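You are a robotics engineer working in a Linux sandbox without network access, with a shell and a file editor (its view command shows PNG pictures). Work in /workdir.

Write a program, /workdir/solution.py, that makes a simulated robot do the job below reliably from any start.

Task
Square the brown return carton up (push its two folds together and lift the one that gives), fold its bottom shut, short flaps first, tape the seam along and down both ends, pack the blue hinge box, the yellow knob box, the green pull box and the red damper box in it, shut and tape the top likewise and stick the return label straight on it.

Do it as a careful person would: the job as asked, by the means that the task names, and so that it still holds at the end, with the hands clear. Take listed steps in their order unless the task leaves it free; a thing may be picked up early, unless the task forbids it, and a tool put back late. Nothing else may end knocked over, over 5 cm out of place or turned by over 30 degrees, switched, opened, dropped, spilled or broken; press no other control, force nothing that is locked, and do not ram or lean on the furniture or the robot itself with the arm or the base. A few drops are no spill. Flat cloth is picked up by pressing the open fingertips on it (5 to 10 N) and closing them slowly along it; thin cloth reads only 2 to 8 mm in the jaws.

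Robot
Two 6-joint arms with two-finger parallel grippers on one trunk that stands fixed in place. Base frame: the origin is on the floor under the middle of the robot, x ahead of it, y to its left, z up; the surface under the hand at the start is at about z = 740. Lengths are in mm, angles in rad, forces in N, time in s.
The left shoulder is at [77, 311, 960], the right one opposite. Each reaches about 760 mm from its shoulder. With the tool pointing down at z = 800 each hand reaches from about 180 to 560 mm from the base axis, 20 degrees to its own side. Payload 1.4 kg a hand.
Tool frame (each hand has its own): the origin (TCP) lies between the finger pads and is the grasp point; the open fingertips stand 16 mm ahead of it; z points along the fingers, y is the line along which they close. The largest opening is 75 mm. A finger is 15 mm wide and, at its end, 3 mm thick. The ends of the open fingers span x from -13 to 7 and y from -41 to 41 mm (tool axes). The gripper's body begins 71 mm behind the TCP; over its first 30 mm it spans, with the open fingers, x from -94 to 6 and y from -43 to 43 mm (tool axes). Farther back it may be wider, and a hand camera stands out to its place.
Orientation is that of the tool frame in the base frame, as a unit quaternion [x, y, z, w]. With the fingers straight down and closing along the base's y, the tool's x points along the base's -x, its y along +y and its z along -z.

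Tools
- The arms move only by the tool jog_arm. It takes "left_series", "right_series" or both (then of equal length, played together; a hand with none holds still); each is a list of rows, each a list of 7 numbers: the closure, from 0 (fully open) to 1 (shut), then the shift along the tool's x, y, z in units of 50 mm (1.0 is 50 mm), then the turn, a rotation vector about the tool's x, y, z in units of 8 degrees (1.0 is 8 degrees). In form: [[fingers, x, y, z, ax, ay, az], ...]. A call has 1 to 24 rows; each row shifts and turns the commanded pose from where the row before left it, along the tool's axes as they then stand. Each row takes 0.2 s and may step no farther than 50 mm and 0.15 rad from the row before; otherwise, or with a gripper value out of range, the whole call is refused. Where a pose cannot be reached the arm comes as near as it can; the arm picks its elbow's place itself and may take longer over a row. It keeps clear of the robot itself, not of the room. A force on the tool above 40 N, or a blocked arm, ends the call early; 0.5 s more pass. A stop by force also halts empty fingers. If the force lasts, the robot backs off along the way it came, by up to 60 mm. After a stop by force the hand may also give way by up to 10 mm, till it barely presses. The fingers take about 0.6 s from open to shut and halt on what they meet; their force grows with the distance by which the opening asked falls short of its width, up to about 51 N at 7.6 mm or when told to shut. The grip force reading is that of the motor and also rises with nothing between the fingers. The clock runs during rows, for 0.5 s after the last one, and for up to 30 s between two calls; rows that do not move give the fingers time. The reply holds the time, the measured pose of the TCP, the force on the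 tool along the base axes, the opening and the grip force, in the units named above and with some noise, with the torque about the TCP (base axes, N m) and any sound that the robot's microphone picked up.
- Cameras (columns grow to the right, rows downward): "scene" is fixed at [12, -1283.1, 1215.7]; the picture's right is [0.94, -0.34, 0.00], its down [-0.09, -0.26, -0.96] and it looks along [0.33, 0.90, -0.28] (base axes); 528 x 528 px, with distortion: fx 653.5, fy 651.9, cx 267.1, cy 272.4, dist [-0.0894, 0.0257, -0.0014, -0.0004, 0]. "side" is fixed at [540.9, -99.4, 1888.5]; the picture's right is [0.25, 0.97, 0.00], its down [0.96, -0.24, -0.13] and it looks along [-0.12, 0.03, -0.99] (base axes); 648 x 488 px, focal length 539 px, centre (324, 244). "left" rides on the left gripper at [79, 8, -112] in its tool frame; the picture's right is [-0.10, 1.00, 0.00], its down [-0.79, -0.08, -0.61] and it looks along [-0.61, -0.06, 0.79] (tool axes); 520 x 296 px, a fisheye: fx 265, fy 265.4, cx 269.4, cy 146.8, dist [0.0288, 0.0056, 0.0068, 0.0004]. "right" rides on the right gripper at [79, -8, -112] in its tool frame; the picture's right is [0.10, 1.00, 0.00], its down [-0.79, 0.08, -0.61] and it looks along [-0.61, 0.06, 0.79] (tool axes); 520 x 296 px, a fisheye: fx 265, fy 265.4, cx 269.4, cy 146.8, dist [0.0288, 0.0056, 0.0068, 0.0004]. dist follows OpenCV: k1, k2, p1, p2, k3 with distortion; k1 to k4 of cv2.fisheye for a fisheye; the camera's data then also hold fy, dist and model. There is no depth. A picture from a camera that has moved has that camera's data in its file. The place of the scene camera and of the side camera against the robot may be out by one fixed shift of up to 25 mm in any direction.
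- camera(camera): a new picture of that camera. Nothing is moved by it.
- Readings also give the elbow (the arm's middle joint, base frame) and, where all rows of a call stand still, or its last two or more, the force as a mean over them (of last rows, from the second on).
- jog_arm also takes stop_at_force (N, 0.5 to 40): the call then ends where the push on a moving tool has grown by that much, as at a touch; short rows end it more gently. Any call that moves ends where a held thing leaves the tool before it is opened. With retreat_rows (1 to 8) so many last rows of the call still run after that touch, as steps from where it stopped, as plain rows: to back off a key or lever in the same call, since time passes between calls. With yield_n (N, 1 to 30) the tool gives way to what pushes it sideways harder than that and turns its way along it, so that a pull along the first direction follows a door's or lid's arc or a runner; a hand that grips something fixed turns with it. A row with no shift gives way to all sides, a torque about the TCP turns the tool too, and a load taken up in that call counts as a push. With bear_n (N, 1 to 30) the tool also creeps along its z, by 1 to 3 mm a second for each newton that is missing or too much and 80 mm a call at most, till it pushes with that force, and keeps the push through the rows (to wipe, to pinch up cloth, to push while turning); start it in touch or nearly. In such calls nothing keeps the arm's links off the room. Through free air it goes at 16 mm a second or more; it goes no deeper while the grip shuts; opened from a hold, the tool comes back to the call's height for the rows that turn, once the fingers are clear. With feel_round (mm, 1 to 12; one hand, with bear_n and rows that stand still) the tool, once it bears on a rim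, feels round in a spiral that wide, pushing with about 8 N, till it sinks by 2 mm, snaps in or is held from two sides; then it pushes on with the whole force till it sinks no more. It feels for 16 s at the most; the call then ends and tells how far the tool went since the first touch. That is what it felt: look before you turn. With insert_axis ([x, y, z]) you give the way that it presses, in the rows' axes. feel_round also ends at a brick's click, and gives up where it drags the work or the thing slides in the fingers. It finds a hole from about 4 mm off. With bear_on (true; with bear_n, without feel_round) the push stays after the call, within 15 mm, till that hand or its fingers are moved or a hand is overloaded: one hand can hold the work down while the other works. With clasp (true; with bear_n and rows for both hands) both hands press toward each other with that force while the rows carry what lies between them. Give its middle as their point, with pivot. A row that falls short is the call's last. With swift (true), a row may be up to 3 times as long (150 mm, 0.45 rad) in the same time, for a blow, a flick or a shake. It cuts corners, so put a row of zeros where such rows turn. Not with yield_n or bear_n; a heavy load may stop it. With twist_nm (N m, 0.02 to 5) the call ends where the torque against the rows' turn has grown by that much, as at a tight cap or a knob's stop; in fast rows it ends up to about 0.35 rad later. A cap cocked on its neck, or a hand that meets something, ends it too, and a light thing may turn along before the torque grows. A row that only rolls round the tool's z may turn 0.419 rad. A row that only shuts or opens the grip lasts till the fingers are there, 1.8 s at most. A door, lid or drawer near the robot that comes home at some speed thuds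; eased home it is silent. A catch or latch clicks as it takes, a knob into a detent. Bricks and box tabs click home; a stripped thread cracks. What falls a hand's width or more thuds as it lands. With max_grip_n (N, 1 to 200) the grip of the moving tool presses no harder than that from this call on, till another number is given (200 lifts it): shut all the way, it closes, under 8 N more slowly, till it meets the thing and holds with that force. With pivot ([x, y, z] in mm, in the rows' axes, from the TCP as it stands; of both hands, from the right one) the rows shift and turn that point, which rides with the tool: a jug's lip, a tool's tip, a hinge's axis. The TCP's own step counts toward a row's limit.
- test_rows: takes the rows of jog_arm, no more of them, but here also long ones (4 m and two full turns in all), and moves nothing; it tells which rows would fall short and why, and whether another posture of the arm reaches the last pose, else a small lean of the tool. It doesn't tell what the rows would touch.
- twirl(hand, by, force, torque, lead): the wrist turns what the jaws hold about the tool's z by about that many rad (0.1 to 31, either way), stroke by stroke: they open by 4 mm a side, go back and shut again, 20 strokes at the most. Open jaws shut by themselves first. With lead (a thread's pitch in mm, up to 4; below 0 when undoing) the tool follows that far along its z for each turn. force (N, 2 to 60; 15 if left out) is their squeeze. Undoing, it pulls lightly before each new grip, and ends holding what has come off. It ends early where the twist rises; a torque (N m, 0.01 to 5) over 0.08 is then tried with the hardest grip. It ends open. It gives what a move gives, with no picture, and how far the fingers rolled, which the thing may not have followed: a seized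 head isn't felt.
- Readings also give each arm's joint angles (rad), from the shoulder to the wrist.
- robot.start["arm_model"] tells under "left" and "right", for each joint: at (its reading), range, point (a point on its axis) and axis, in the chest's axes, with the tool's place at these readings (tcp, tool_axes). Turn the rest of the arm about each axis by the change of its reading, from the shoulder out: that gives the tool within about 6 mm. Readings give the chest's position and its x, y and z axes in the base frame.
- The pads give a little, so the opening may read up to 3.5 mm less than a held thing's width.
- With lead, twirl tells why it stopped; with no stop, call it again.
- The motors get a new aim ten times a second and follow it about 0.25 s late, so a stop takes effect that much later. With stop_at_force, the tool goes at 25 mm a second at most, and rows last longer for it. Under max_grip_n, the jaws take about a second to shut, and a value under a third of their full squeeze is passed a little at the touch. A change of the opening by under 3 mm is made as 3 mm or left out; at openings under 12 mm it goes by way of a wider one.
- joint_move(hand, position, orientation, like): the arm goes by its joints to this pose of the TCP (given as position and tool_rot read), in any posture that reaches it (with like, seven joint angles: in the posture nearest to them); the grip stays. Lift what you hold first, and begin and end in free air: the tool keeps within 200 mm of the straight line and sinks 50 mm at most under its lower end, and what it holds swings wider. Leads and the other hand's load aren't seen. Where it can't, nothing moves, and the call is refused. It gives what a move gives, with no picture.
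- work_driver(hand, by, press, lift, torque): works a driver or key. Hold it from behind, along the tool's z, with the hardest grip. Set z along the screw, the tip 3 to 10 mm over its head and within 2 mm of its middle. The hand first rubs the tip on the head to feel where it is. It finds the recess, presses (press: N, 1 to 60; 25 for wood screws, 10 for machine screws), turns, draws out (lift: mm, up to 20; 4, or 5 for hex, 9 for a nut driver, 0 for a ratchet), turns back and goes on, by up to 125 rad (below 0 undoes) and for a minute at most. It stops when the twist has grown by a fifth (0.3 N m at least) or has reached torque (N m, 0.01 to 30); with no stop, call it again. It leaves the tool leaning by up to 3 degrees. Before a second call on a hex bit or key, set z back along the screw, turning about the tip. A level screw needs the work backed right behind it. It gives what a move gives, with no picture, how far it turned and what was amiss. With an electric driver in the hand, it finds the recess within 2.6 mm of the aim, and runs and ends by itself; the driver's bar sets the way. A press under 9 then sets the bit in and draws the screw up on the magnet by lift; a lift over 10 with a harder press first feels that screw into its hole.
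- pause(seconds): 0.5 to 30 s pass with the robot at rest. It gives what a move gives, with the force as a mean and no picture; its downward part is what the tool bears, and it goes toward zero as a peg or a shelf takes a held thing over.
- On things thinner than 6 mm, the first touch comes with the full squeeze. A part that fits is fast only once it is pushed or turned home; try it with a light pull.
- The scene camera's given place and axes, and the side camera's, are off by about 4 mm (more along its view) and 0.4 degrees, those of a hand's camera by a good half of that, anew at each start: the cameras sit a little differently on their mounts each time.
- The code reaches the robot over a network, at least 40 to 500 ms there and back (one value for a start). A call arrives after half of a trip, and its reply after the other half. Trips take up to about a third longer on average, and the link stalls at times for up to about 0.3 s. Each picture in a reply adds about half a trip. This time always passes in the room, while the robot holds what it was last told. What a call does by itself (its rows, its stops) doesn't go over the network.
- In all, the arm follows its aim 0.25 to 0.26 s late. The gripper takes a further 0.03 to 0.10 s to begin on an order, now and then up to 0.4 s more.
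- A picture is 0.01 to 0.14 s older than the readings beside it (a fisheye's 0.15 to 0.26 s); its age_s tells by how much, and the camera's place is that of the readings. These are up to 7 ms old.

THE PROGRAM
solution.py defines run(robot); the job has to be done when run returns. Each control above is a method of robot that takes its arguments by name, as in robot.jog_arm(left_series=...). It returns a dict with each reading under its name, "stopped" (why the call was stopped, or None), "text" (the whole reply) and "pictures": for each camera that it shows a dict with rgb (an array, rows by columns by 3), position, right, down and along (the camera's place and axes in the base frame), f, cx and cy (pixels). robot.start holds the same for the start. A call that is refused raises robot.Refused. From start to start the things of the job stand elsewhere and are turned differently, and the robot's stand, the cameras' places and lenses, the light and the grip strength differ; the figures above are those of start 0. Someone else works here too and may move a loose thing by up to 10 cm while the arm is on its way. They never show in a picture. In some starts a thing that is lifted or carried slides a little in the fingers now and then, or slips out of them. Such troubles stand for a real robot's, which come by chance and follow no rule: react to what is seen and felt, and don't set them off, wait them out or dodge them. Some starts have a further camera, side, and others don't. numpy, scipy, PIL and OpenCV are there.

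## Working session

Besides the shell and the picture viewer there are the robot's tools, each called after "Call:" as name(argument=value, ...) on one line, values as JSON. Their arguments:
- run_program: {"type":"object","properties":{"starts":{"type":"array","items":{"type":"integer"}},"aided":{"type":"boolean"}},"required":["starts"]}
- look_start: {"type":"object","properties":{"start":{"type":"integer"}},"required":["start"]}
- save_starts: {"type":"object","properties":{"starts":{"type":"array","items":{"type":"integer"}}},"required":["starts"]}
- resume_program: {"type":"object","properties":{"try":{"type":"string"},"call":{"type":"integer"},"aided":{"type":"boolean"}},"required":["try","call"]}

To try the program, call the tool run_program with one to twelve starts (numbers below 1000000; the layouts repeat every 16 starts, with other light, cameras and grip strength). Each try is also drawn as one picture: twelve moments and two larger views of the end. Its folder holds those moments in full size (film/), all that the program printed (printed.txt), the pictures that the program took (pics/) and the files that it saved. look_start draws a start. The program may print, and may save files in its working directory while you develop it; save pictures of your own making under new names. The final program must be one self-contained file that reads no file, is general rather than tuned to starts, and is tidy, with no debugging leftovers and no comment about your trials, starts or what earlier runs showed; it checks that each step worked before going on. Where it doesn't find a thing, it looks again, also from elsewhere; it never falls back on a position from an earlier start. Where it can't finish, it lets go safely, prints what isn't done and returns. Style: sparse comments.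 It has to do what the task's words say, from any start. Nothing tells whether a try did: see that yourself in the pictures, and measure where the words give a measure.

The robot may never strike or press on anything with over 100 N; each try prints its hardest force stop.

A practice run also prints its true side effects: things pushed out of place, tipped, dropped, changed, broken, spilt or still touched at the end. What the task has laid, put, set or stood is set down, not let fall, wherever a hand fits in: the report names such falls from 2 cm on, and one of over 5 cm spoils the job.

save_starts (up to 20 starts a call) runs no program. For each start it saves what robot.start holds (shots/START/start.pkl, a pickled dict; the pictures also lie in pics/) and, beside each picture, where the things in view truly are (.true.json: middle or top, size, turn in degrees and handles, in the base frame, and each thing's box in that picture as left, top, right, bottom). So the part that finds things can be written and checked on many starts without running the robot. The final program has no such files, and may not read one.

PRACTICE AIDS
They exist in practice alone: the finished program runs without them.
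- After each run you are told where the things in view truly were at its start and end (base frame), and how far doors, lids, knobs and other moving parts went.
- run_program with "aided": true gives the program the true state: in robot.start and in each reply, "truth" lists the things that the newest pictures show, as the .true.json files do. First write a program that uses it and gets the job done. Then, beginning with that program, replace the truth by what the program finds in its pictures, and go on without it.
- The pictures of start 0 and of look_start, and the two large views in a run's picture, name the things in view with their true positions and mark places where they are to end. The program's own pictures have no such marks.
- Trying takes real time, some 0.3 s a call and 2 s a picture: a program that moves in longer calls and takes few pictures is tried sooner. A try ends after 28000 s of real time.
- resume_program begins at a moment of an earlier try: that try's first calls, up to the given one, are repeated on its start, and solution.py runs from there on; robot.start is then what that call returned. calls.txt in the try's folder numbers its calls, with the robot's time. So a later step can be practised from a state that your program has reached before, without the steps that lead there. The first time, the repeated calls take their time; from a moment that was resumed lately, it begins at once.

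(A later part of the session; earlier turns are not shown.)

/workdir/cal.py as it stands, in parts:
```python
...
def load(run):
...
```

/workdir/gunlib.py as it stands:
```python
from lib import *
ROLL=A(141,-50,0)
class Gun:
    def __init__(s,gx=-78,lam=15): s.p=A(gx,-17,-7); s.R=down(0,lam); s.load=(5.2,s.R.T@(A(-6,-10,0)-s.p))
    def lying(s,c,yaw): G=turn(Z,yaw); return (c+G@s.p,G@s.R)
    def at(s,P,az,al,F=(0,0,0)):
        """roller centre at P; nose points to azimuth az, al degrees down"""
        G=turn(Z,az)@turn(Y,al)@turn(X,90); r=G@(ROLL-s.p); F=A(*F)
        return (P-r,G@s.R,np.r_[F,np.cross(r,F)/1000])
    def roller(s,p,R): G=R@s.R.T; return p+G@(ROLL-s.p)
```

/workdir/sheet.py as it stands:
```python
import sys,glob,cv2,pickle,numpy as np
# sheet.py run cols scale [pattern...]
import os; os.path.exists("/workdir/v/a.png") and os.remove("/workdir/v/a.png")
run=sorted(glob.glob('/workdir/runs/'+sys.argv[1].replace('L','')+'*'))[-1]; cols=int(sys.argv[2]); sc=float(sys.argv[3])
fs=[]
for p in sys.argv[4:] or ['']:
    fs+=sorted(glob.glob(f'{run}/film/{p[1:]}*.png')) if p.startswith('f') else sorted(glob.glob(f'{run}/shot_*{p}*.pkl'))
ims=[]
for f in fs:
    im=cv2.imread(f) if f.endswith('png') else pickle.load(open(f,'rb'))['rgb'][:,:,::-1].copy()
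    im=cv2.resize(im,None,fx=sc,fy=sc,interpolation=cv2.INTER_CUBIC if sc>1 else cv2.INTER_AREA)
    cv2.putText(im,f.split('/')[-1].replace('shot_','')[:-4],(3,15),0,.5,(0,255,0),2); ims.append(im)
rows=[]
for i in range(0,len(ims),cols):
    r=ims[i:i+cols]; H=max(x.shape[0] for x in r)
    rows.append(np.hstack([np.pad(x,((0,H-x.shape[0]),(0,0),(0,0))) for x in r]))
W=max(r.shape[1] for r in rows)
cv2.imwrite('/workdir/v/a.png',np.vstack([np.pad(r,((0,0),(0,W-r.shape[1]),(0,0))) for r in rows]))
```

```bash
cd /workdir && ls && cat solution.py
```

```text
__pycache__
cal.py
cal2.py
cal3.py
cal4.py
crop.py
dry.py
exp_square.py
fr.py
gunlib.py
lay.py
lib.py
lib0.py
ll
ov.py
pics
runs
sheet.py
shots
solution.py
start0
v
import sys; sys.path.insert(0,'/workdir')
from gunlib import *
def run(robot):
    b=Bot(robot,('015_start12',2),cal=12); b.tell('red tape gun')
    g=b.T['red tape gun']; c=A(*g['centre']); yaw=g['yaw']; U=Gun(-70,35)
    p,R=U.lying(c,yaw)
    b.go('right',(p-R@A(0,0,80),R),g=.3); b.go('right',(p,R),v=15); b.grip('right',1)
    b.kin['right'].load=U.load
    b.go('right',(p+15*Z,R),v=4); b.go('right',(p+200*Z,R),v=25); b.tell('red tape gun')
    az=20; d=turn(Z,az)@X; P=A(520,20,764)
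    b.both([(A(400,215,850),down(-75,35)),(A(420,180,764),down(-75,35),(0,0,-8))],[U.at(P+120*Z,az,60),U.at(P+25*Z,az,60)],gl=1,v=25,w=5)
    def st(): b.tell('red tape gun'); b.say('   roller',I(U.roller(*b.pose('right')))); b.look('left')
    st()
    b.go('right',U.at(P,az,60),U.at(P,az,60,(0,0,-4)),v=5); st()
    b.go('right',U.at(P-40*d,az,60,(0,0,-4)),v=5); st()
    b.go('right',U.at(P-100*d,az,60,(0,0,-4)),v=5); st()
    b.go('right',U.at(P-100*d,az,60),U.at(P-100*d+30*Z,az,60),v=5); st(); b.look('scene')
```

```bash
cd /workdir && cat lib.py gunlib.py
```

```text
import numpy as np, cv2, pickle, os, json
from scipy.spatial.transform import Rotation as Rot
np.set_printoptions(precision=1, suppress=True, linewidth=160)
A = lambda *a: np.array(a, float)
X, Y, Z = np.eye(3)
rad, deg = np.radians, np.degrees
I = lambda v: np.round(v).astype(int)
def unit(v): return np.asarray(v, float) / np.linalg.norm(v)
def rv(v): return Rot.from_rotvec(v).as_matrix()
def turn(axis, d): return rv(unit(axis) * rad(d))
def logr(R): return Rot.from_matrix(R).as_rotvec()
DOWN = np.diag([-1., 1, -1])
def down(yaw=0, lean=0, side=0):
    """fingers down; yaw about base z; lean>0 tips the fingers away from the camera side"""
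    return turn(Z, yaw) @ turn(X, side) @ turn(Y, -lean) @ DOWN
def frame(z, x):
    z = unit(z); x = unit(x - z * (z @ x)); return np.c_[x, np.cross(z, x), z]
W0 = np.zeros(6)
J = [0, 1, 3, 4, 5, 6]
class Kin:
    def __init__(s, m, chest):
        s.at = np.array(m['at'])[J]; s.rng = np.array(m['range'])[J]
        s.pt = np.array(m['point'])[J] + chest; s.ax = np.array([unit(a) for a in np.array(m['axis'])[J]])
        s.p0 = np.array(m['tcp']) + chest; s.R0 = Rot.from_matrix(np.array(m['tool_axes']).T).as_matrix()
    def chain(s, q):
        R, t, pts, axs = np.eye(3), np.zeros(3), [], []
        Rs = Rot.from_rotvec(s.ax * (np.asarray(q) - s.at)[:, None]).as_matrix()
        for i in range(6):
            pts.append(R @ s.pt[i] + t); axs.append(R @ s.ax[i])
            t = t + R @ (s.pt[i] - Rs[i] @ s.pt[i]); R = R @ Rs[i]
        return R @ s.p0 + t, R @ s.R0, np.array(pts), np.array(axs)
    def fk(s, q): return s.chain(q)[:2]
    dq = np.zeros(6); load = None
    def flex(s, q):
        p, R, pts, ax = s.chain(q)
        com = np.array([(pts[1] + pts[2]) / 2, (pts[2] + pts[3]) / 2, pts[4], p + R @ A(-45, 0, -100)])
        m = A(1.4, 1, .5, .9) * (A(1, 2, 3, 5) >= np.arange(6)[:, None])
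        G = (np.cross(m @ com - m.sum(1)[:, None] * pts, -9.81e-3 * Z) * ax).sum(1)
        if s.load: G = G + (np.cross(p + R @ s.load[1] - pts, -1e-3 * s.load[0] * Z) * ax).sum(1)
        return rad(A(0, .04, .04, .35, .5, 0)) * G
    def shift(s, p, R, q, sign, w=W0):
        a, B, pts, ax = s.chain(q); tau = np.cross(ax, a - pts) @ w[:3] / 1000 + ax @ w[3:]
        qc = q + sign * (s.dq + s.flex(q)) + tau / STIFF; c, D = s.fk(qc)
        return p + c - a, D @ B.T @ R
    def ik(s, p, R, q=None, n=60):
        q = (s.at if q is None else np.array(q)).copy()
        for _ in range(n):
            a, B, pts, axs = s.chain(q)
            e = np.r_[p - a, 200 * logr(R @ B.T)]
            if np.abs(e).max() < .05: break
            Jm = np.r_[np.cross(axs, a - pts).T, 200 * axs.T]
            d = np.linalg.solve(Jm.T @ Jm + 100 * np.eye(6), Jm.T @ e)
            q = np.clip(q + d * min(1, .4 / np.abs(d).max()), s.rng[:, 0], s.rng[:, 1])
        return q, np.linalg.norm(e)
STIFF = A(80, 80, 80, 10, 10, 10); FRIC = rad(A(.25, .45, .52, .45, .45, .43))
def wp(b):
    return (np.array(b[0], float), b[1], W0 if len(b) < 3 else np.r_[b[2], 0, 0, 0][:6])
def project(c, P):
    P = np.atleast_2d(P); d = (P - c['position']) @ np.array([c['right'], c['down'], c['along']]).T
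    if c.get('model') == 'fisheye':
        r = np.hypot(d[:, 0], d[:, 1]) + 1e-9; t = np.arctan2(r, d[:, 2]); k = c['dist']
        u = d[:, :2] * (t * (1 + k[0]*t**2 + k[1]*t**4 + k[2]*t**6 + k[3]*t**8) / r)[:, None]
    else:
        u = d[:, :2] / d[:, 2:]
        if 'dist' in c:
            k = c['dist']; r2 = (u**2).sum(1); x, y = u.T; g = 1 + k[0]*r2 + k[1]*r2**2 + k[4]*r2**3
            u = np.c_[x*g + 2*k[2]*x*y + k[3]*(r2 + 2*x*x), y*g + k[2]*(r2 + 2*y*y) + 2*k[3]*x*y]
    return u * [c['f'], c.get('fy', c['f'])] + [c['cx'], c['cy']]
CAL = {1: [-1.85,.2,.3,1.2,-.15,1.46, 1.5,-.08,.3,-4,-1.3,-1.6], 12: [1.1,.14,.6,.95,1.82,-.4, .1,-.1,1.1,1.2,1.3,-4.8]}
class Bot:
    def __init__(s, robot, state=None, cal=None):
        s.off = A(11, 0, 0) * (cal == 12); s.robot = robot; s.r = robot.start; s.n = 0; s.log = open('log.txt', 'a'); s.shots = []
        if state:
            st = [x for x in pickle.load(open(f'/workdir/runs/{state[0]}/state.pkl', 'rb')) if x['n'] <= state[1]]
            s.hist = st; st = st[-1]; s.raw = st['raw']; s.cmd, s.g, s.n, s.s0 = st['cmd'], st['g'], state[1], pickle.load(open(f'/workdir/runs/{state[0]}/s0.pkl', 'rb'))
        else:
            s.s0 = robot.start; s.hist = []
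            s.g = dict(left=0., right=0.)
        pickle.dump(s.s0, open('s0.pkl', 'wb'))
        s.kin = {h: Kin(s.s0['arm_model'][h], np.array(s.s0['chest position'])) for h in s.g}
        if cal: s.kin['left'].dq, s.kin['right'].dq = rad(CAL[cal]).reshape(2, 6)
        if state:
            for h in s.g: s.kin[h].load = st.get('load', {}).get(h)
        if not state: s.cmd = {h: s.pose(h) for h in s.g}; s.raw = {h: s.read(h) for h in s.g}
        s.qd = {h: s.kin[h].ik(*s.cmd[h][:2], s.q(h))[0] for h in s.g}; s.back = dict(s.hist[-1].get('back', {h: np.zeros(6) for h in s.g})) if state else {h: np.zeros(6) for h in s.g}
        s.T = dict(s.hist[-1].get('T', {})) if state else {}; s.truth(s.r)
        if 'clock' not in s.r: raise ValueError('resume from a move')
    def truth(s, r):
        for t in r.get('truth', []):
            t = dict(t)
            for k in ('centre', 'top', 'pivot', 'handles'):
                if k in t: t[k] = (np.array(t[k]) - s.off).round(1).tolist()
            s.T[t['name'].replace('brown return ', '').replace('carton ', '')] = t
    def say(s, *a): print(*a, file=s.log, flush=True)
    def pose(s, h):
        k = s.kin[h]; p, R = s.read(h); return k.shift(p, R, k.ik(p, R, s.q(h), 3)[0], 1)
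    def read(s, h): return np.array(s.r[h + '_position']), Rot.from_quat(s.r[h + '_tool_rot']).as_matrix()
    def q(s, h): return np.array(s.r[h + '_joint angles'])[J]
    def done(s, r, hands=(), tag=''):
        s.n += 1; s.truth(r)
        if 'clock' in r: s.r = r
        for h in hands:
            p, R = s.pose(h)
            s.say(s.n, tag, h[0], I(p), 'lag', I(p - s.cmd[h][0]), I(deg(logr(R @ s.cmd[h][1].T))), 'F', I(r[h + '_wrist_force']), 'o', round(r[h + '_opening']), r['stopped'] or '', r.get('sound', ''))
        STD = [h + '_' + k for h in ('left', 'right') for k in ('position', 'tool_rot', 'wrist_force', 'torque', 'opening', 'gripper_force', 'joint angles', 'elbow')] + ['stopped', 'clock', 'chest position', 'chest axes', 'text', 'pictures', 'truth', 'sound']
        extra = [f'{k[:28]}: {str(v)[:150]}' for k, v in r.items() if k not in STD and 'allow a turn' not in k and 'taken' not in k and 'mean force' not in k]
        if extra: s.say('   ', extra)
        s.hist.append(dict(n=s.n, cmd=dict(s.cmd), raw=dict(s.raw), g=dict(s.g), T=dict(s.T), back=dict(s.back), load={h: s.kin[h].load for h in s.g}, q={h: s.q(h) for h in s.g})); pickle.dump(s.hist, open('state.pkl', 'wb'))
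    def motor(s, h, p, R, w):
        k = s.kin[h]; q = k.ik(p, R, s.qd[h])[0]
        lim = np.maximum(1, np.abs(s.back[h]) - np.abs(q - s.qd[h]) / rad(3)); s.back[h] = np.clip(s.back[h] + (q - s.qd[h]) / rad(.25), -lim, lim); s.qd[h] = q
        a, B, pts, ax = k.chain(q); tau = np.cross(ax, a - pts) @ w[:3] / 1000 + ax @ w[3:]
        if k.load: tau = tau + np.cross(ax, a + B @ k.load[1] - pts)[:, 2] * k.load[0] / 1000
        return k.fk(np.clip(q - k.dq - k.flex(q) + tau / STIFF + FRIC * s.back[h], *k.rng.T))
    def play(s, paths, tag='', **kw):
        steps = []; last = dict(s.raw)
        for i in range(max(len(p) for p in paths.values())):
            aim = {h: P[min(i, len(P) - 1)] for h, P in paths.items()}; to = {h: s.motor(h, *a[:3]) for h, a in aim.items()}
            n = int(max(max(np.linalg.norm(to[h][0] - last[h][0]) / 49, np.linalg.norm(logr(to[h][1] @ last[h][1].T)) / .148) for h in to)) + 1
            seg = {h: s.line(last[h], to[h], aim[h][3], n=n) for h in to}; last.update(to)
            steps += [{h: seg[h][j] for h in to} for j in range(n)]
        for h in aim: s.cmd[h] = aim[h][:3]
        for a in range(0, len(steps), 24):
            args = {h + '_series': [] for h in paths}
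            for st in steps[a:a + 24]:
                for h, (p, R, _, g) in st.items():
                    p0, R0 = s.raw[h]; s.raw[h] = (p, R); s.g[h] = g
                    args[h + '_series'].append([float(g), *(R0.T @ (p - p0) / 50).tolist(), *(deg(logr(R0.T @ R)) / 8).tolist()])
            r = s.robot.jog_arm(**args, **kw)
            short = any('out of reach' in k for k in r)
            if short and not r['stopped']:
                s.r = r
                for h in paths:
                    if any(k.startswith(h) and 'out of reach' in k for k in r): s.raw[h] = s.read(h); s.back[h] = np.zeros(6)
            if r['stopped']:
                s.r = r
                for h in paths: s.cmd[h] = s.pose(h); s.raw[h] = s.read(h); s.qd[h] = s.qt(h)
            s.done(r, paths if r['stopped'] or a + 24 >= len(steps) else (), tag)
            if r['stopped']: break
        return r
    def qt(s, h): q = s.q(h); return q + s.kin[h].dq + s.kin[h].flex(q)
    def settle(s, *hands, n=2, tol=1):
        for _ in range(n):
            hs = [h for h in hands if np.linalg.norm(s.pose(h)[0] - s.cmd[h][0]) > tol]
            if not hs: break
            for h in hs:
                e = s.qd[h] - s.qt(h); s.back[h] = np.where(np.abs(e) < rad(.08), s.back[h], np.where(e * s.back[h] > 0, s.back[h] + e / FRIC, np.sign(e) * .8))
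            keep = {h: s.back[h].copy() for h in hs}
            P = {}
            for h in hs: P[h] = [(*wp(s.cmd[h]), s.g[h])]
            s.play(P, 'settle')
    def line(s, a, b, g, v=40, w=7.5, n=None):
        a, b = wp(a), wp(b); dr = logr(b[1] @ a[1].T)
        n = n or int(max(1, np.ceil(np.linalg.norm(b[0] - a[0]) / v), np.ceil(deg(np.linalg.norm(dr)) / w), np.ceil(np.linalg.norm(b[2][:3] - a[2][:3]) / 2)))
        return [(a[0] + (b[0] - a[0]) * t, rv(dr * t) @ a[1], a[2] + (b[2] - a[2]) * t, g) for t in np.arange(1, n + 1) / n]
    def way(s, h, pts, g=None, v=40, w=7.5):
        a = s.cmd[h]; out = []; g = s.g[h] if g is None else g
        for b in pts:
            if not isinstance(b, tuple): b = (b, a[1])
            b = wp(b); out += s.line(a, b, g, v, w); a = b
        q = s.q(h)
        for p, R, *_ in out:
            q, e = s.kin[h].ik(p, R, q)
            if e > 1: s.say('   UNREACHABLE', h, p, round(e, 1), np.round(q * 100)); break
        return out
    def go(s, h, *pts, g=None, v=40, w=7.5, tag='', **kw): return s.play({h: s.way(h, pts, g, v, w)}, tag, **kw)
    def both(s, l, r, gl=None, gr=None, v=40, w=7.5, tag='', **kw): return s.play(dict(left=s.way('left', l, gl, v, w), right=s.way('right', r, gr, v, w)), tag, **kw)
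    def grip(s, h, g, **kw): return s.play({h: [(*wp(s.cmd[h]), g)]}, 'grip', **kw)
    def jump(s, h, p, R, **kw):
        s.cmd[h] = (np.array(p, float), R); p, R = s.raw[h] = s.motor(h, p, R, W0)
        r = s.robot.joint_move(hand=h, position=list(map(float, p)), orientation=Rot.from_matrix(R).as_quat().tolist(), **kw)
        s.done(r, [h], 'jump'); return r
    def wait(s, t): s.done(s.robot.pause(seconds=t), (), 'pause')
    def look(s, cam):
        r = s.robot.camera(camera=cam); s.done(r); c = dict(r['pictures'][cam]); c['cam'] = cam; c['n'] = s.n
        c['truth'] = r.get('truth'); c['read'] = {k: v for k, v in s.r.items() if k not in ('pictures', 'text', 'truth', 'arm_model')}
        pickle.dump(c, open(f'shot_{s.n:03d}_{cam}.pkl', 'wb')); return c
    def carton(s):
        t = s.T['carton']; return np.array(t['centre']), turn(Z, t['yaw'])
    def tell(s, *names, cam='side'):
        if cam: s.look(cam)
        c = s.T['carton']; o = f"   carton {I(c['centre'])} yaw {c['yaw']:.0f} tilt {c['tilt']} |"
        for n, t in sorted(s.T.items()):
            if 'now' in t and n != 'back wall': o += (' ' + ''.join(w[0] for w in n.split()[:2]) + ' %.0f' % t['now']) if abs(t['now']) > .9 else ''
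        for n in names: o += f" | {n} {s.T[n]['centre']} {s.T[n].get('yaw')} {s.T[n].get('tilt')}"
        s.say(o)
from lib import *
ROLL=A(141,-50,0)
class Gun:
    def __init__(s,gx=-78,lam=15): s.p=A(gx,-17,-7); s.R=down(0,lam); s.load=(5.2,s.R.T@(A(-6,-10,0)-s.p))
    def lying(s,c,yaw): G=turn(Z,yaw); return (c+G@s.p,G@s.R)
    def at(s,P,az,al,F=(0,0,0)):
        """roller centre at P; nose points to azimuth az, al degrees down"""
        G=turn(Z,az)@turn(Y,al)@turn(X,90); r=G@(ROLL-s.p); F=A(*F)
        return (P-r,G@s.R,np.r_[F,np.cross(r,F)/1000])
    def roller(s,p,R): G=R@s.R.T; return p+G@(ROLL-s.p)
```

Call:
resume_program(try="015_start12", call=2, aided=true)

```text
start 12: the program ran to its end; ended at 37 s after 24 calls; force stops 0; side effects: return carton left is still touched; rc gun is still touched; picture: runs/028_start12/film.png
truly, at the start (base frame, mm): brown return carton middle [430.0, 133.0, 742.0], turned -94.0 degrees; blue hinge box middle [457.0, 318.0, 759.0], turned 5.0 degrees; brown return carton inside top [386.0, 137.0, 818.0], turned -94.0 degrees; yellow knob box middle [555.0, 435.0, 759.0], turned 135.0 degrees; green pull box middle [685.0, 58.0, 755.0], turned -119.0 degrees; red damper box middle [673.0, 280.0, 754.0], turned -76.0 degrees; return label middle [547.0, -405.0, 815.0], turned -90.0 degrees; brown return carton back bottom flap middle [330.0, -9.0, 751.0], turned to 0.0 degrees (shut 90.0, open 0.0); brown return carton back wall middle [418.0, -16.0, 751.0], turned to 178.0 degrees (shut 90.0, open 0.0); brown return carton left bottom flap middle [348.0, 175.0, 748.0], turned to 0.0 degrees (shut 90.0, open 0.0); brown return carton left wall middle [433.0, 168.0, 748.0], turned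 to 2.0 degrees (shut 90.0, open 0.0); brown return carton front bottom flap middle [341.0, 140.0, 742.0], turned to 0.0 degrees (shut 90.0, open 0.0); brown return carton back top flap middle [507.0, -23.0, 751.0], turned to 0.0 degrees (shut 90.0, open 0.0); brown return carton left top flap middle [517.0, 162.0, 748.0], turned to 0.0 degrees (shut 90.0, open 0.0); brown return carton front top flap middle [519.0, 126.0, 742.0], turned to 0.0 degrees (shut 90.0, open 0.0); red tape gun middle [545.0, -205.0, 769.0], turned 24.0 degrees
truly, at the end (base frame, mm): brown return carton middle [431.0, 132.0, 742.0], turned -95.0 degrees; blue hinge box middle [457.0, 318.0, 759.0], turned 5.0 degrees; brown return carton inside top [387.0, 135.0, 818.0], turned -95.0 degrees; yellow knob box middle [555.0, 435.0, 759.0], turned 135.0 degrees; green pull box middle [685.0, 58.0, 755.0], turned -119.0 degrees; red damper box middle [673.0, 280.0, 754.0], turned -76.0 degrees; return label middle [547.0, -405.0, 815.0], turned -90.0 degrees; brown return carton left wall middle [434.0, 167.0, 748.0], turned to 2.0 degrees (shut 90.0, open 0.0); brown return carton left bottom flap middle [350.0, 174.0, 748.0], turned to 0.0 degrees (shut 90.0, open 0.0); red tape gun middle [403.0, -9.0, 950.0], turned 23.0 degrees; brown return carton front bottom flap middle [343.0, 139.0, 742.0], turned to 0.0 degrees (shut 90.0, open 0.0); brown return carton left top flap middle [519.0, 160.0, 748.0], turned to 0.0 degrees (shut 90.0, open 0.0); brown return carton front top flap middle [520.0, 125.0, 742.0], turned to 0.0 degrees (shut 90.0, open 0.0); brown return carton back wall middle [419.0, -18.0, 751.0], turned to 178.0 degrees (shut 90.0, open 0.0); brown return carton back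 bottom flap middle [331.0, -10.0, 751.0], turned to 0.0 degrees (shut 90.0, open 0.0); brown return carton back top flap middle [508.0, -25.0, 751.0], turned to 0.5 degrees (shut 90.0, open 0.0)
truly, parts that move: brown return carton back bottom flap turns from 90 (shut) to 0 (open) degrees: 0 at the start, 0 to 0 on the way, 0 at the end; brown return carton back wall turns from 90 (shut) to 0 (open) degrees: 178 at the start, 178 to 178 on the way, 178 at the end; brown return carton left bottom flap turns from 90 (shut) to 0 (open) degrees: 0 at the start, 0 to 0 on the way, 0 at the end; brown return carton left wall turns from 90 (shut) to 0 (open) degrees: 2 at the start, 2 to 2 on the way, 2 at the end; brown return carton front bottom flap turns from 90 (shut) to 0 (open) degrees: 0 at the start, 0 to 0 on the way, 0 at the end; brown return carton back top flap turns from 90 (shut) to 0 (open) degrees: 0 at the start, 0 to 0.5 on the way, 0.5 at the end; brown return carton left top flap turns from 90 (shut) to 0 (open) degrees: 0 at the start, 0 to 0 on the way, 0 at the end; brown return carton front top flap turns from 90 (shut) to 0 (open) degrees: 0 at the start, 0 to 0 on the way, 0 at the end
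```

```bash
cd /workdir && ./ll && python3 sheet.py L 3 1 left scene
```

```text
 carton [419 133 742] yaw -94 tilt 0 | lw 2 | red tape gun [534.0, -205.0, 769.0] 24.0 0
4 r [435 -268 829] lag [0 0 2] [0 0 0] F [1 0 0] o 53 
5 r [478 -249 763] lag [1 0 1] [0 0 0] F [-2 -1 0] o 53 
6 grip r [479 -249 763] lag [2 0 1] [0 0 0] F [-3 0 0] o 22 
7 r [478 -249 775] lag [1 0 -2] [0 0 0] F [0 -1 -5] o 22 
8 r [478 -250 963] lag [2 -1 1] [0 0 0] F [3 0 -4] o 22 
 carton [419 133 742] yaw -94 tilt 0 | lw 2 | red tape gun [530.0, -204.0, 970.0] 23.0 1
11 l [403 193 760] lag [-17 13 -4] [3 4 2] F [-4 3 12] o 0 
11 r [444 1 995] lag [-2 1 7] [1 0 0] F [0 1 -3] o 22 
 carton [420 133 742] yaw -95 tilt 0 | lw 2 | red tape gun [486.0, 25.0, 957.0] 23.0 91
 roller [519 23 796]
14 r [442 0 954] lag [-4 -1 -9] [-1 3 -1] F [0 -1 -2] o 22 
 carton [420 132 742] yaw -95 tilt 0 | lw 2 | red tape gun [482.0, 21.0, 913.0] 21.0 91
 roller [506 14 751]
17 r [407 -14 955] lag [-1 0 -9] [-1 2 -1] F [1 -1 -2] o 22 
 carton [420 132 742] yaw -95 tilt 0 | lw 2 | red tape gun [447.0, 9.0, 913.0] 22.0 91
 roller [473 2 752]
20 r [350 -35 955] lag [-2 -1 -8] [-1 2 0] F [2 0 -2] o 22 
 carton [420 132 742] yaw -95 tilt 0 | lw 2 | red tape gun [390.0, -11.0, 913.0] 21.0 90
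 roller [418 -20 753]
23 r [351 -34 992] lag [0 0 -2] [0 1 0] F [-2 0 -4] o 22 
 carton [420 132 742] yaw -95 tilt 0 | lw 2 | red tape gun [392.0, -9.0, 950.0] 23.0 91
 roller [424 -14 792]
```

View /workdir/v/a.png

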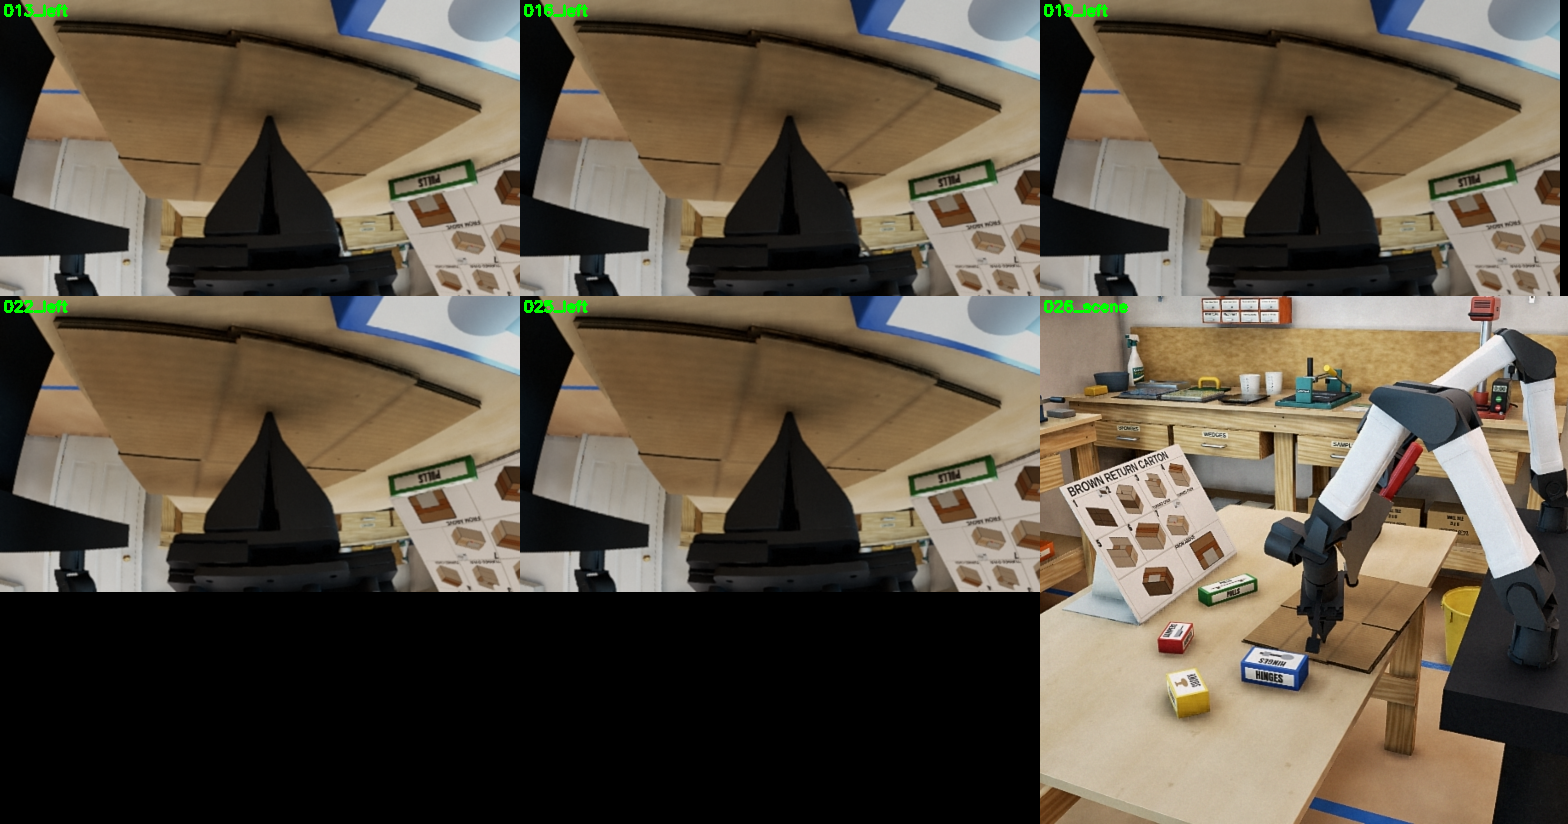

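```bash
cd /workdir && ls runs/028_start12/pics | head -60; python3 - <<'E'
import pickle,glob
for f in sorted(glob.glob('runs/028_start12/shot_*side.pkl')):
    c=pickle.load(open(f,'rb'))
    print(f,[ (t) for t in c['truth'] if 'gun' in t['name'] or 'tape' in t['name']])
E
python3 crop.py L 3 2 200 100 460 340 side; cat crop.py
```

```text
003_side.json
003_side.png
011_side.json
011_side.png
015_side.json
015_side.png
016_left.json
016_left.png
018_side.json
018_side.png
019_left.json
019_left.png
022_side.json
022_side.png
023_left.json
023_left.png
026_side.json
026_side.png
027_left.json
027_left.png
029_side.json
029_side.png
030_left.json
030_left.png
031_scene.json
031_scene.png
runs/028_start12/shot_003_side.pkl [{'name': 'red tape gun', 'centre': [545.0, -205.0, 769.0], 'size': [307.0, 125.0, 58.0], 'yaw': 24.0, 'tilt': 0, 'foot_top_z': [740.0, 798.0], 'handles': [[467.0, -259.0, 769.0]]}]
runs/028_start12/shot_009_side.pkl [{'name': 'red tape gun', 'centre': [541.0, -204.0, 970.0], 'size': [307.0, 125.0, 58.0], 'yaw': 23.0, 'tilt': 1, 'foot_top_z': [940.0, 1000.0], 'handles': [[462.0, -257.0, 970.0]]}]
runs/028_start12/shot_012_side.pkl [{'name': 'red tape gun', 'centre': [497.0, 25.0, 957.0], 'size': [307.0, 125.0, 58.0], 'yaw': 23.0, 'tilt': 91, 'foot_top_z': [792.0, 1121.0], 'handles': [[438.0, 1.0, 1028.0]]}]
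runs/028_start12/shot_015_side.pkl [{'name': 'red tape gun', 'centre': [493.0, 21.0, 913.0], 'size': [307.0, 125.0, 58.0], 'yaw': 21.0, 'tilt': 91, 'foot_top_z': [748.0, 1078.0], 'handles': [[438.0, 0.0, 988.0]]}]
runs/028_start12/shot_018_side.pkl [{'name': 'red tape gun', 'centre': [458.0, 9.0, 913.0], 'size': [307.0, 125.0, 58.0], 'yaw': 22.0, 'tilt': 91, 'foot_top_z': [748.0, 1078.0], 'handles': [[403.0, -12.0, 988.0]]}]
runs/028_start12/shot_021_side.pkl [{'name': 'red tape gun', 'centre': [401.0, -11.0, 913.0], 'size': [307.0, 125.0, 58.0], 'yaw': 21.0, 'tilt': 90, 'foot_top_z': [748.0, 1078.0], 'handles': [[345.0, -33.0, 987.0]]}]
runs/028_start12/shot_024_side.pkl [{'name': 'red tape gun', 'centre': [403.0, -9.0, 950.0], 'size': [307.0, 125.0, 58.0], 'yaw': 23.0, 'tilt': 91, 'foot_top_z': [785.0, 1114.0], 'handles': [[346.0, -32.0, 1022.0]]}]
import sys,glob,cv2,pickle,os,numpy as np
# crop.py run cols scale x0 y0 x1 y1 patterns
os.path.exists("/workdir/v/a.png") and os.remove("/workdir/v/a.png")
run=sorted(glob.glob('/workdir/runs/'+sys.argv[1].replace('L','')+'*'))[-1]; cols=int(sys.argv[2]); sc=float(sys.argv[3]); x0,y0,x1,y1=map(int,sys.argv[4:8])
ims=[]
for p in sys.argv[8:]:
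  for f in sorted(glob.glob(f'{run}/shot_*{p}*.pkl')):
    im=pickle.load(open(f,'rb'))['rgb'][y0:y1,x0:x1,::-1]; im=(255*(im/255)**.65).astype('u1')
    im=cv2.resize(im,None,fx=sc,fy=sc,interpolation=cv2.INTER_CUBIC); cv2.putText(im,f.split('shot_')[1][:5],(3,15),0,.5,(0,255,0),1); ims.append(im)
while len(ims)%cols: ims.append(ims[0]*0)
cv2.imwrite('/workdir/v/a.png',np.vstack([np.hstack(ims[i:i+cols]) for i in range(0,len(ims),cols)]))
```

View /workdir/v/a.png

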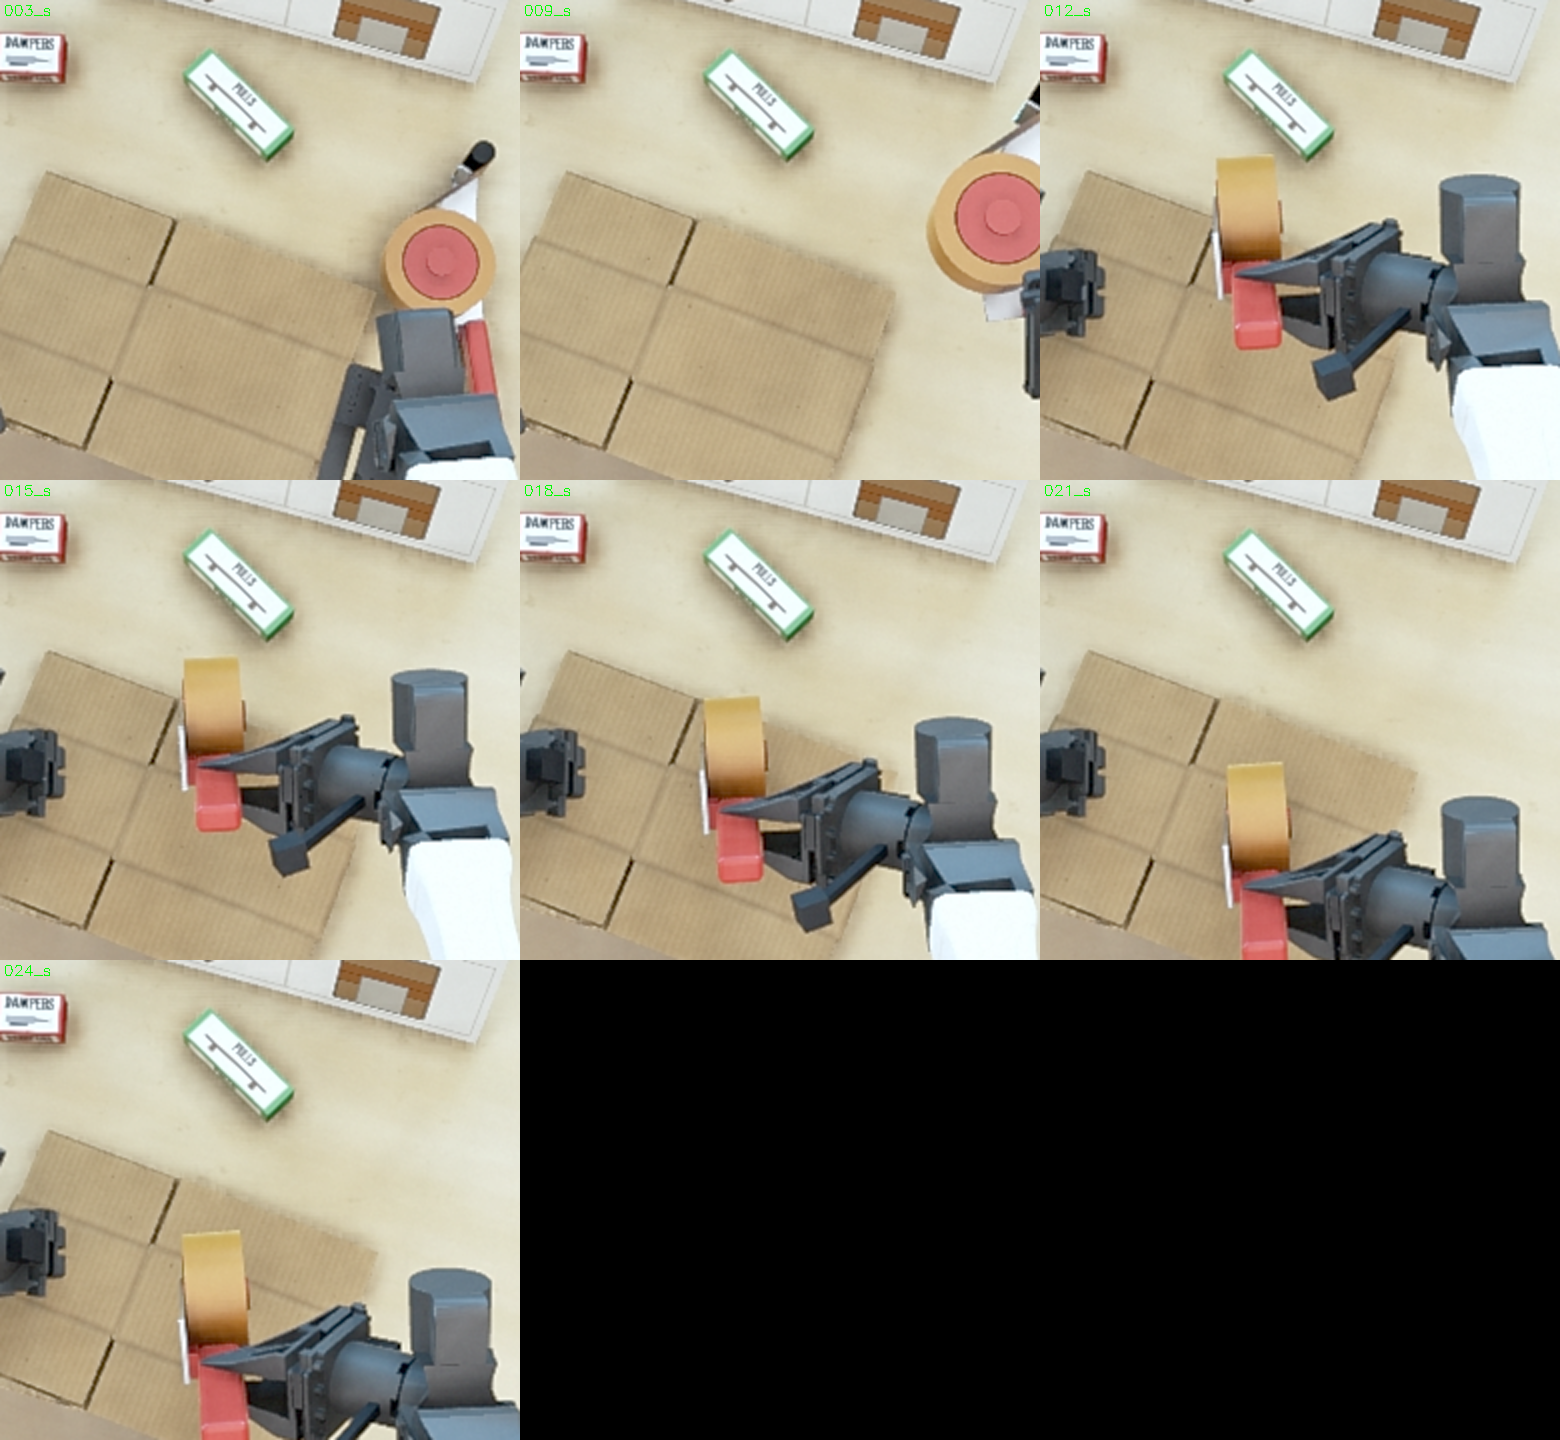

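```bash
cd /workdir && ls runs/ | tail -30 | tr '\n' ' '; for r in 025 026 027; do ls runs/${r}*/shot* | tr '\n' ' '; done; cat runs/028_start12/calls.txt | head -40; ls runs/028_start12 runs/028_start12/film
```

```text
002_start1 004_start1 005_start1 005_start12 006_start12 007_start12 008_start12 009_start12 010_start12 011_start12 012_start12 013_start1 013_start12 014_start12 015_start12 016_start12 017_start12 018_start12 019_start12 020_start12 021_start12 022_start12 023_start12 024_start12 025_start12 026_start12 027_start12 028_start12 runs/025_start12/shot_032_side.pkl runs/025_start12/shot_034_side.pkl runs/025_start12/shot_036_right.pkl runs/025_start12/shot_038_right.pkl runs/025_start12/shot_041_right.pkl runs/025_start12/shot_043_right.pkl runs/025_start12/shot_045_right.pkl runs/025_start12/shot_047_right.pkl runs/025_start12/shot_049_right.pkl runs/025_start12/shot_051_right.pkl runs/025_start12/shot_053_right.pkl runs/025_start12/shot_055_right.pkl runs/026_start12/shot_032_side.pkl runs/026_start12/shot_034_right.pkl runs/026_start12/shot_037_right.pkl runs/026_start12/shot_039_right.pkl runs/026_start12/shot_041_right.pkl runs/026_start12/shot_043_right.pkl runs/026_start12/shot_045_right.pkl runs/026_start12/shot_047_right.pkl runs/026_start12/shot_050_right.pkl runs/026_start12/shot_052_right.pkl runs/026_start12/shot_054_right.pkl runs/026_start12/shot_056_right.pkl runs/026_start12/shot_058_right.pkl runs/026_start12/shot_060_right.pkl runs/026_start12/shot_063_right.pkl runs/026_start12/shot_065_right.pkl runs/027_start12/shot_003_side.pkl runs/027_start12/shot_005_right.pkl runs/027_start12/shot_007_right.pkl runs/027_start12/shot_010_side.pkl runs/027_start12/shot_013_side.pkl runs/027_start12/shot_014_right.pkl runs/027_start12/shot_016_side.pkl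 runs/027_start12/shot_017_scene.pkl 1 1.2 s joint_move
2 2.6 s joint_move
3 2.9 s camera
4 5.2 s jog_arm
5 7.3 s jog_arm
6 8.8 s jog_arm
7 10.6 s jog_arm
8 13.2 s jog_arm
9 13.5 s camera
10 19.3 s jog_arm
11 20.5 s jog_arm
12 20.8 s camera
13 21.3 s camera
14 23.7 s jog_arm
15 24.1 s camera
16 24.7 s camera
17 27.2 s jog_arm
18 27.6 s camera
19 28.1 s camera
20 31.5 s jog_arm
21 31.8 s camera
22 32.3 s camera
23 34.9 s jog_arm
24 35.3 s camera
25 35.7 s camera
26 36.2 s camera
runs/028_start12:
calls.txt
film
film.png
log.txt
pics
printed.txt
s0.pkl
shot_003_side.pkl
shot_009_side.pkl
shot_012_side.pkl
shot_013_left.pkl
shot_015_side.pkl
shot_016_left.pkl
shot_018_side.pkl
shot_019_left.pkl
shot_021_side.pkl
shot_022_left.pkl
shot_024_side.pkl
shot_025_left.pkl
shot_026_scene.pkl
solution.py
state.pkl

runs/028_start12/film:
00_0s.png
01_5s.png
02_5s.png
03_11s.png
04_19s.png
05_19s.png
06_25s.png
07_25s.png
08_31s.png
09_36s.png
10_36s.png
11_37s.png
```

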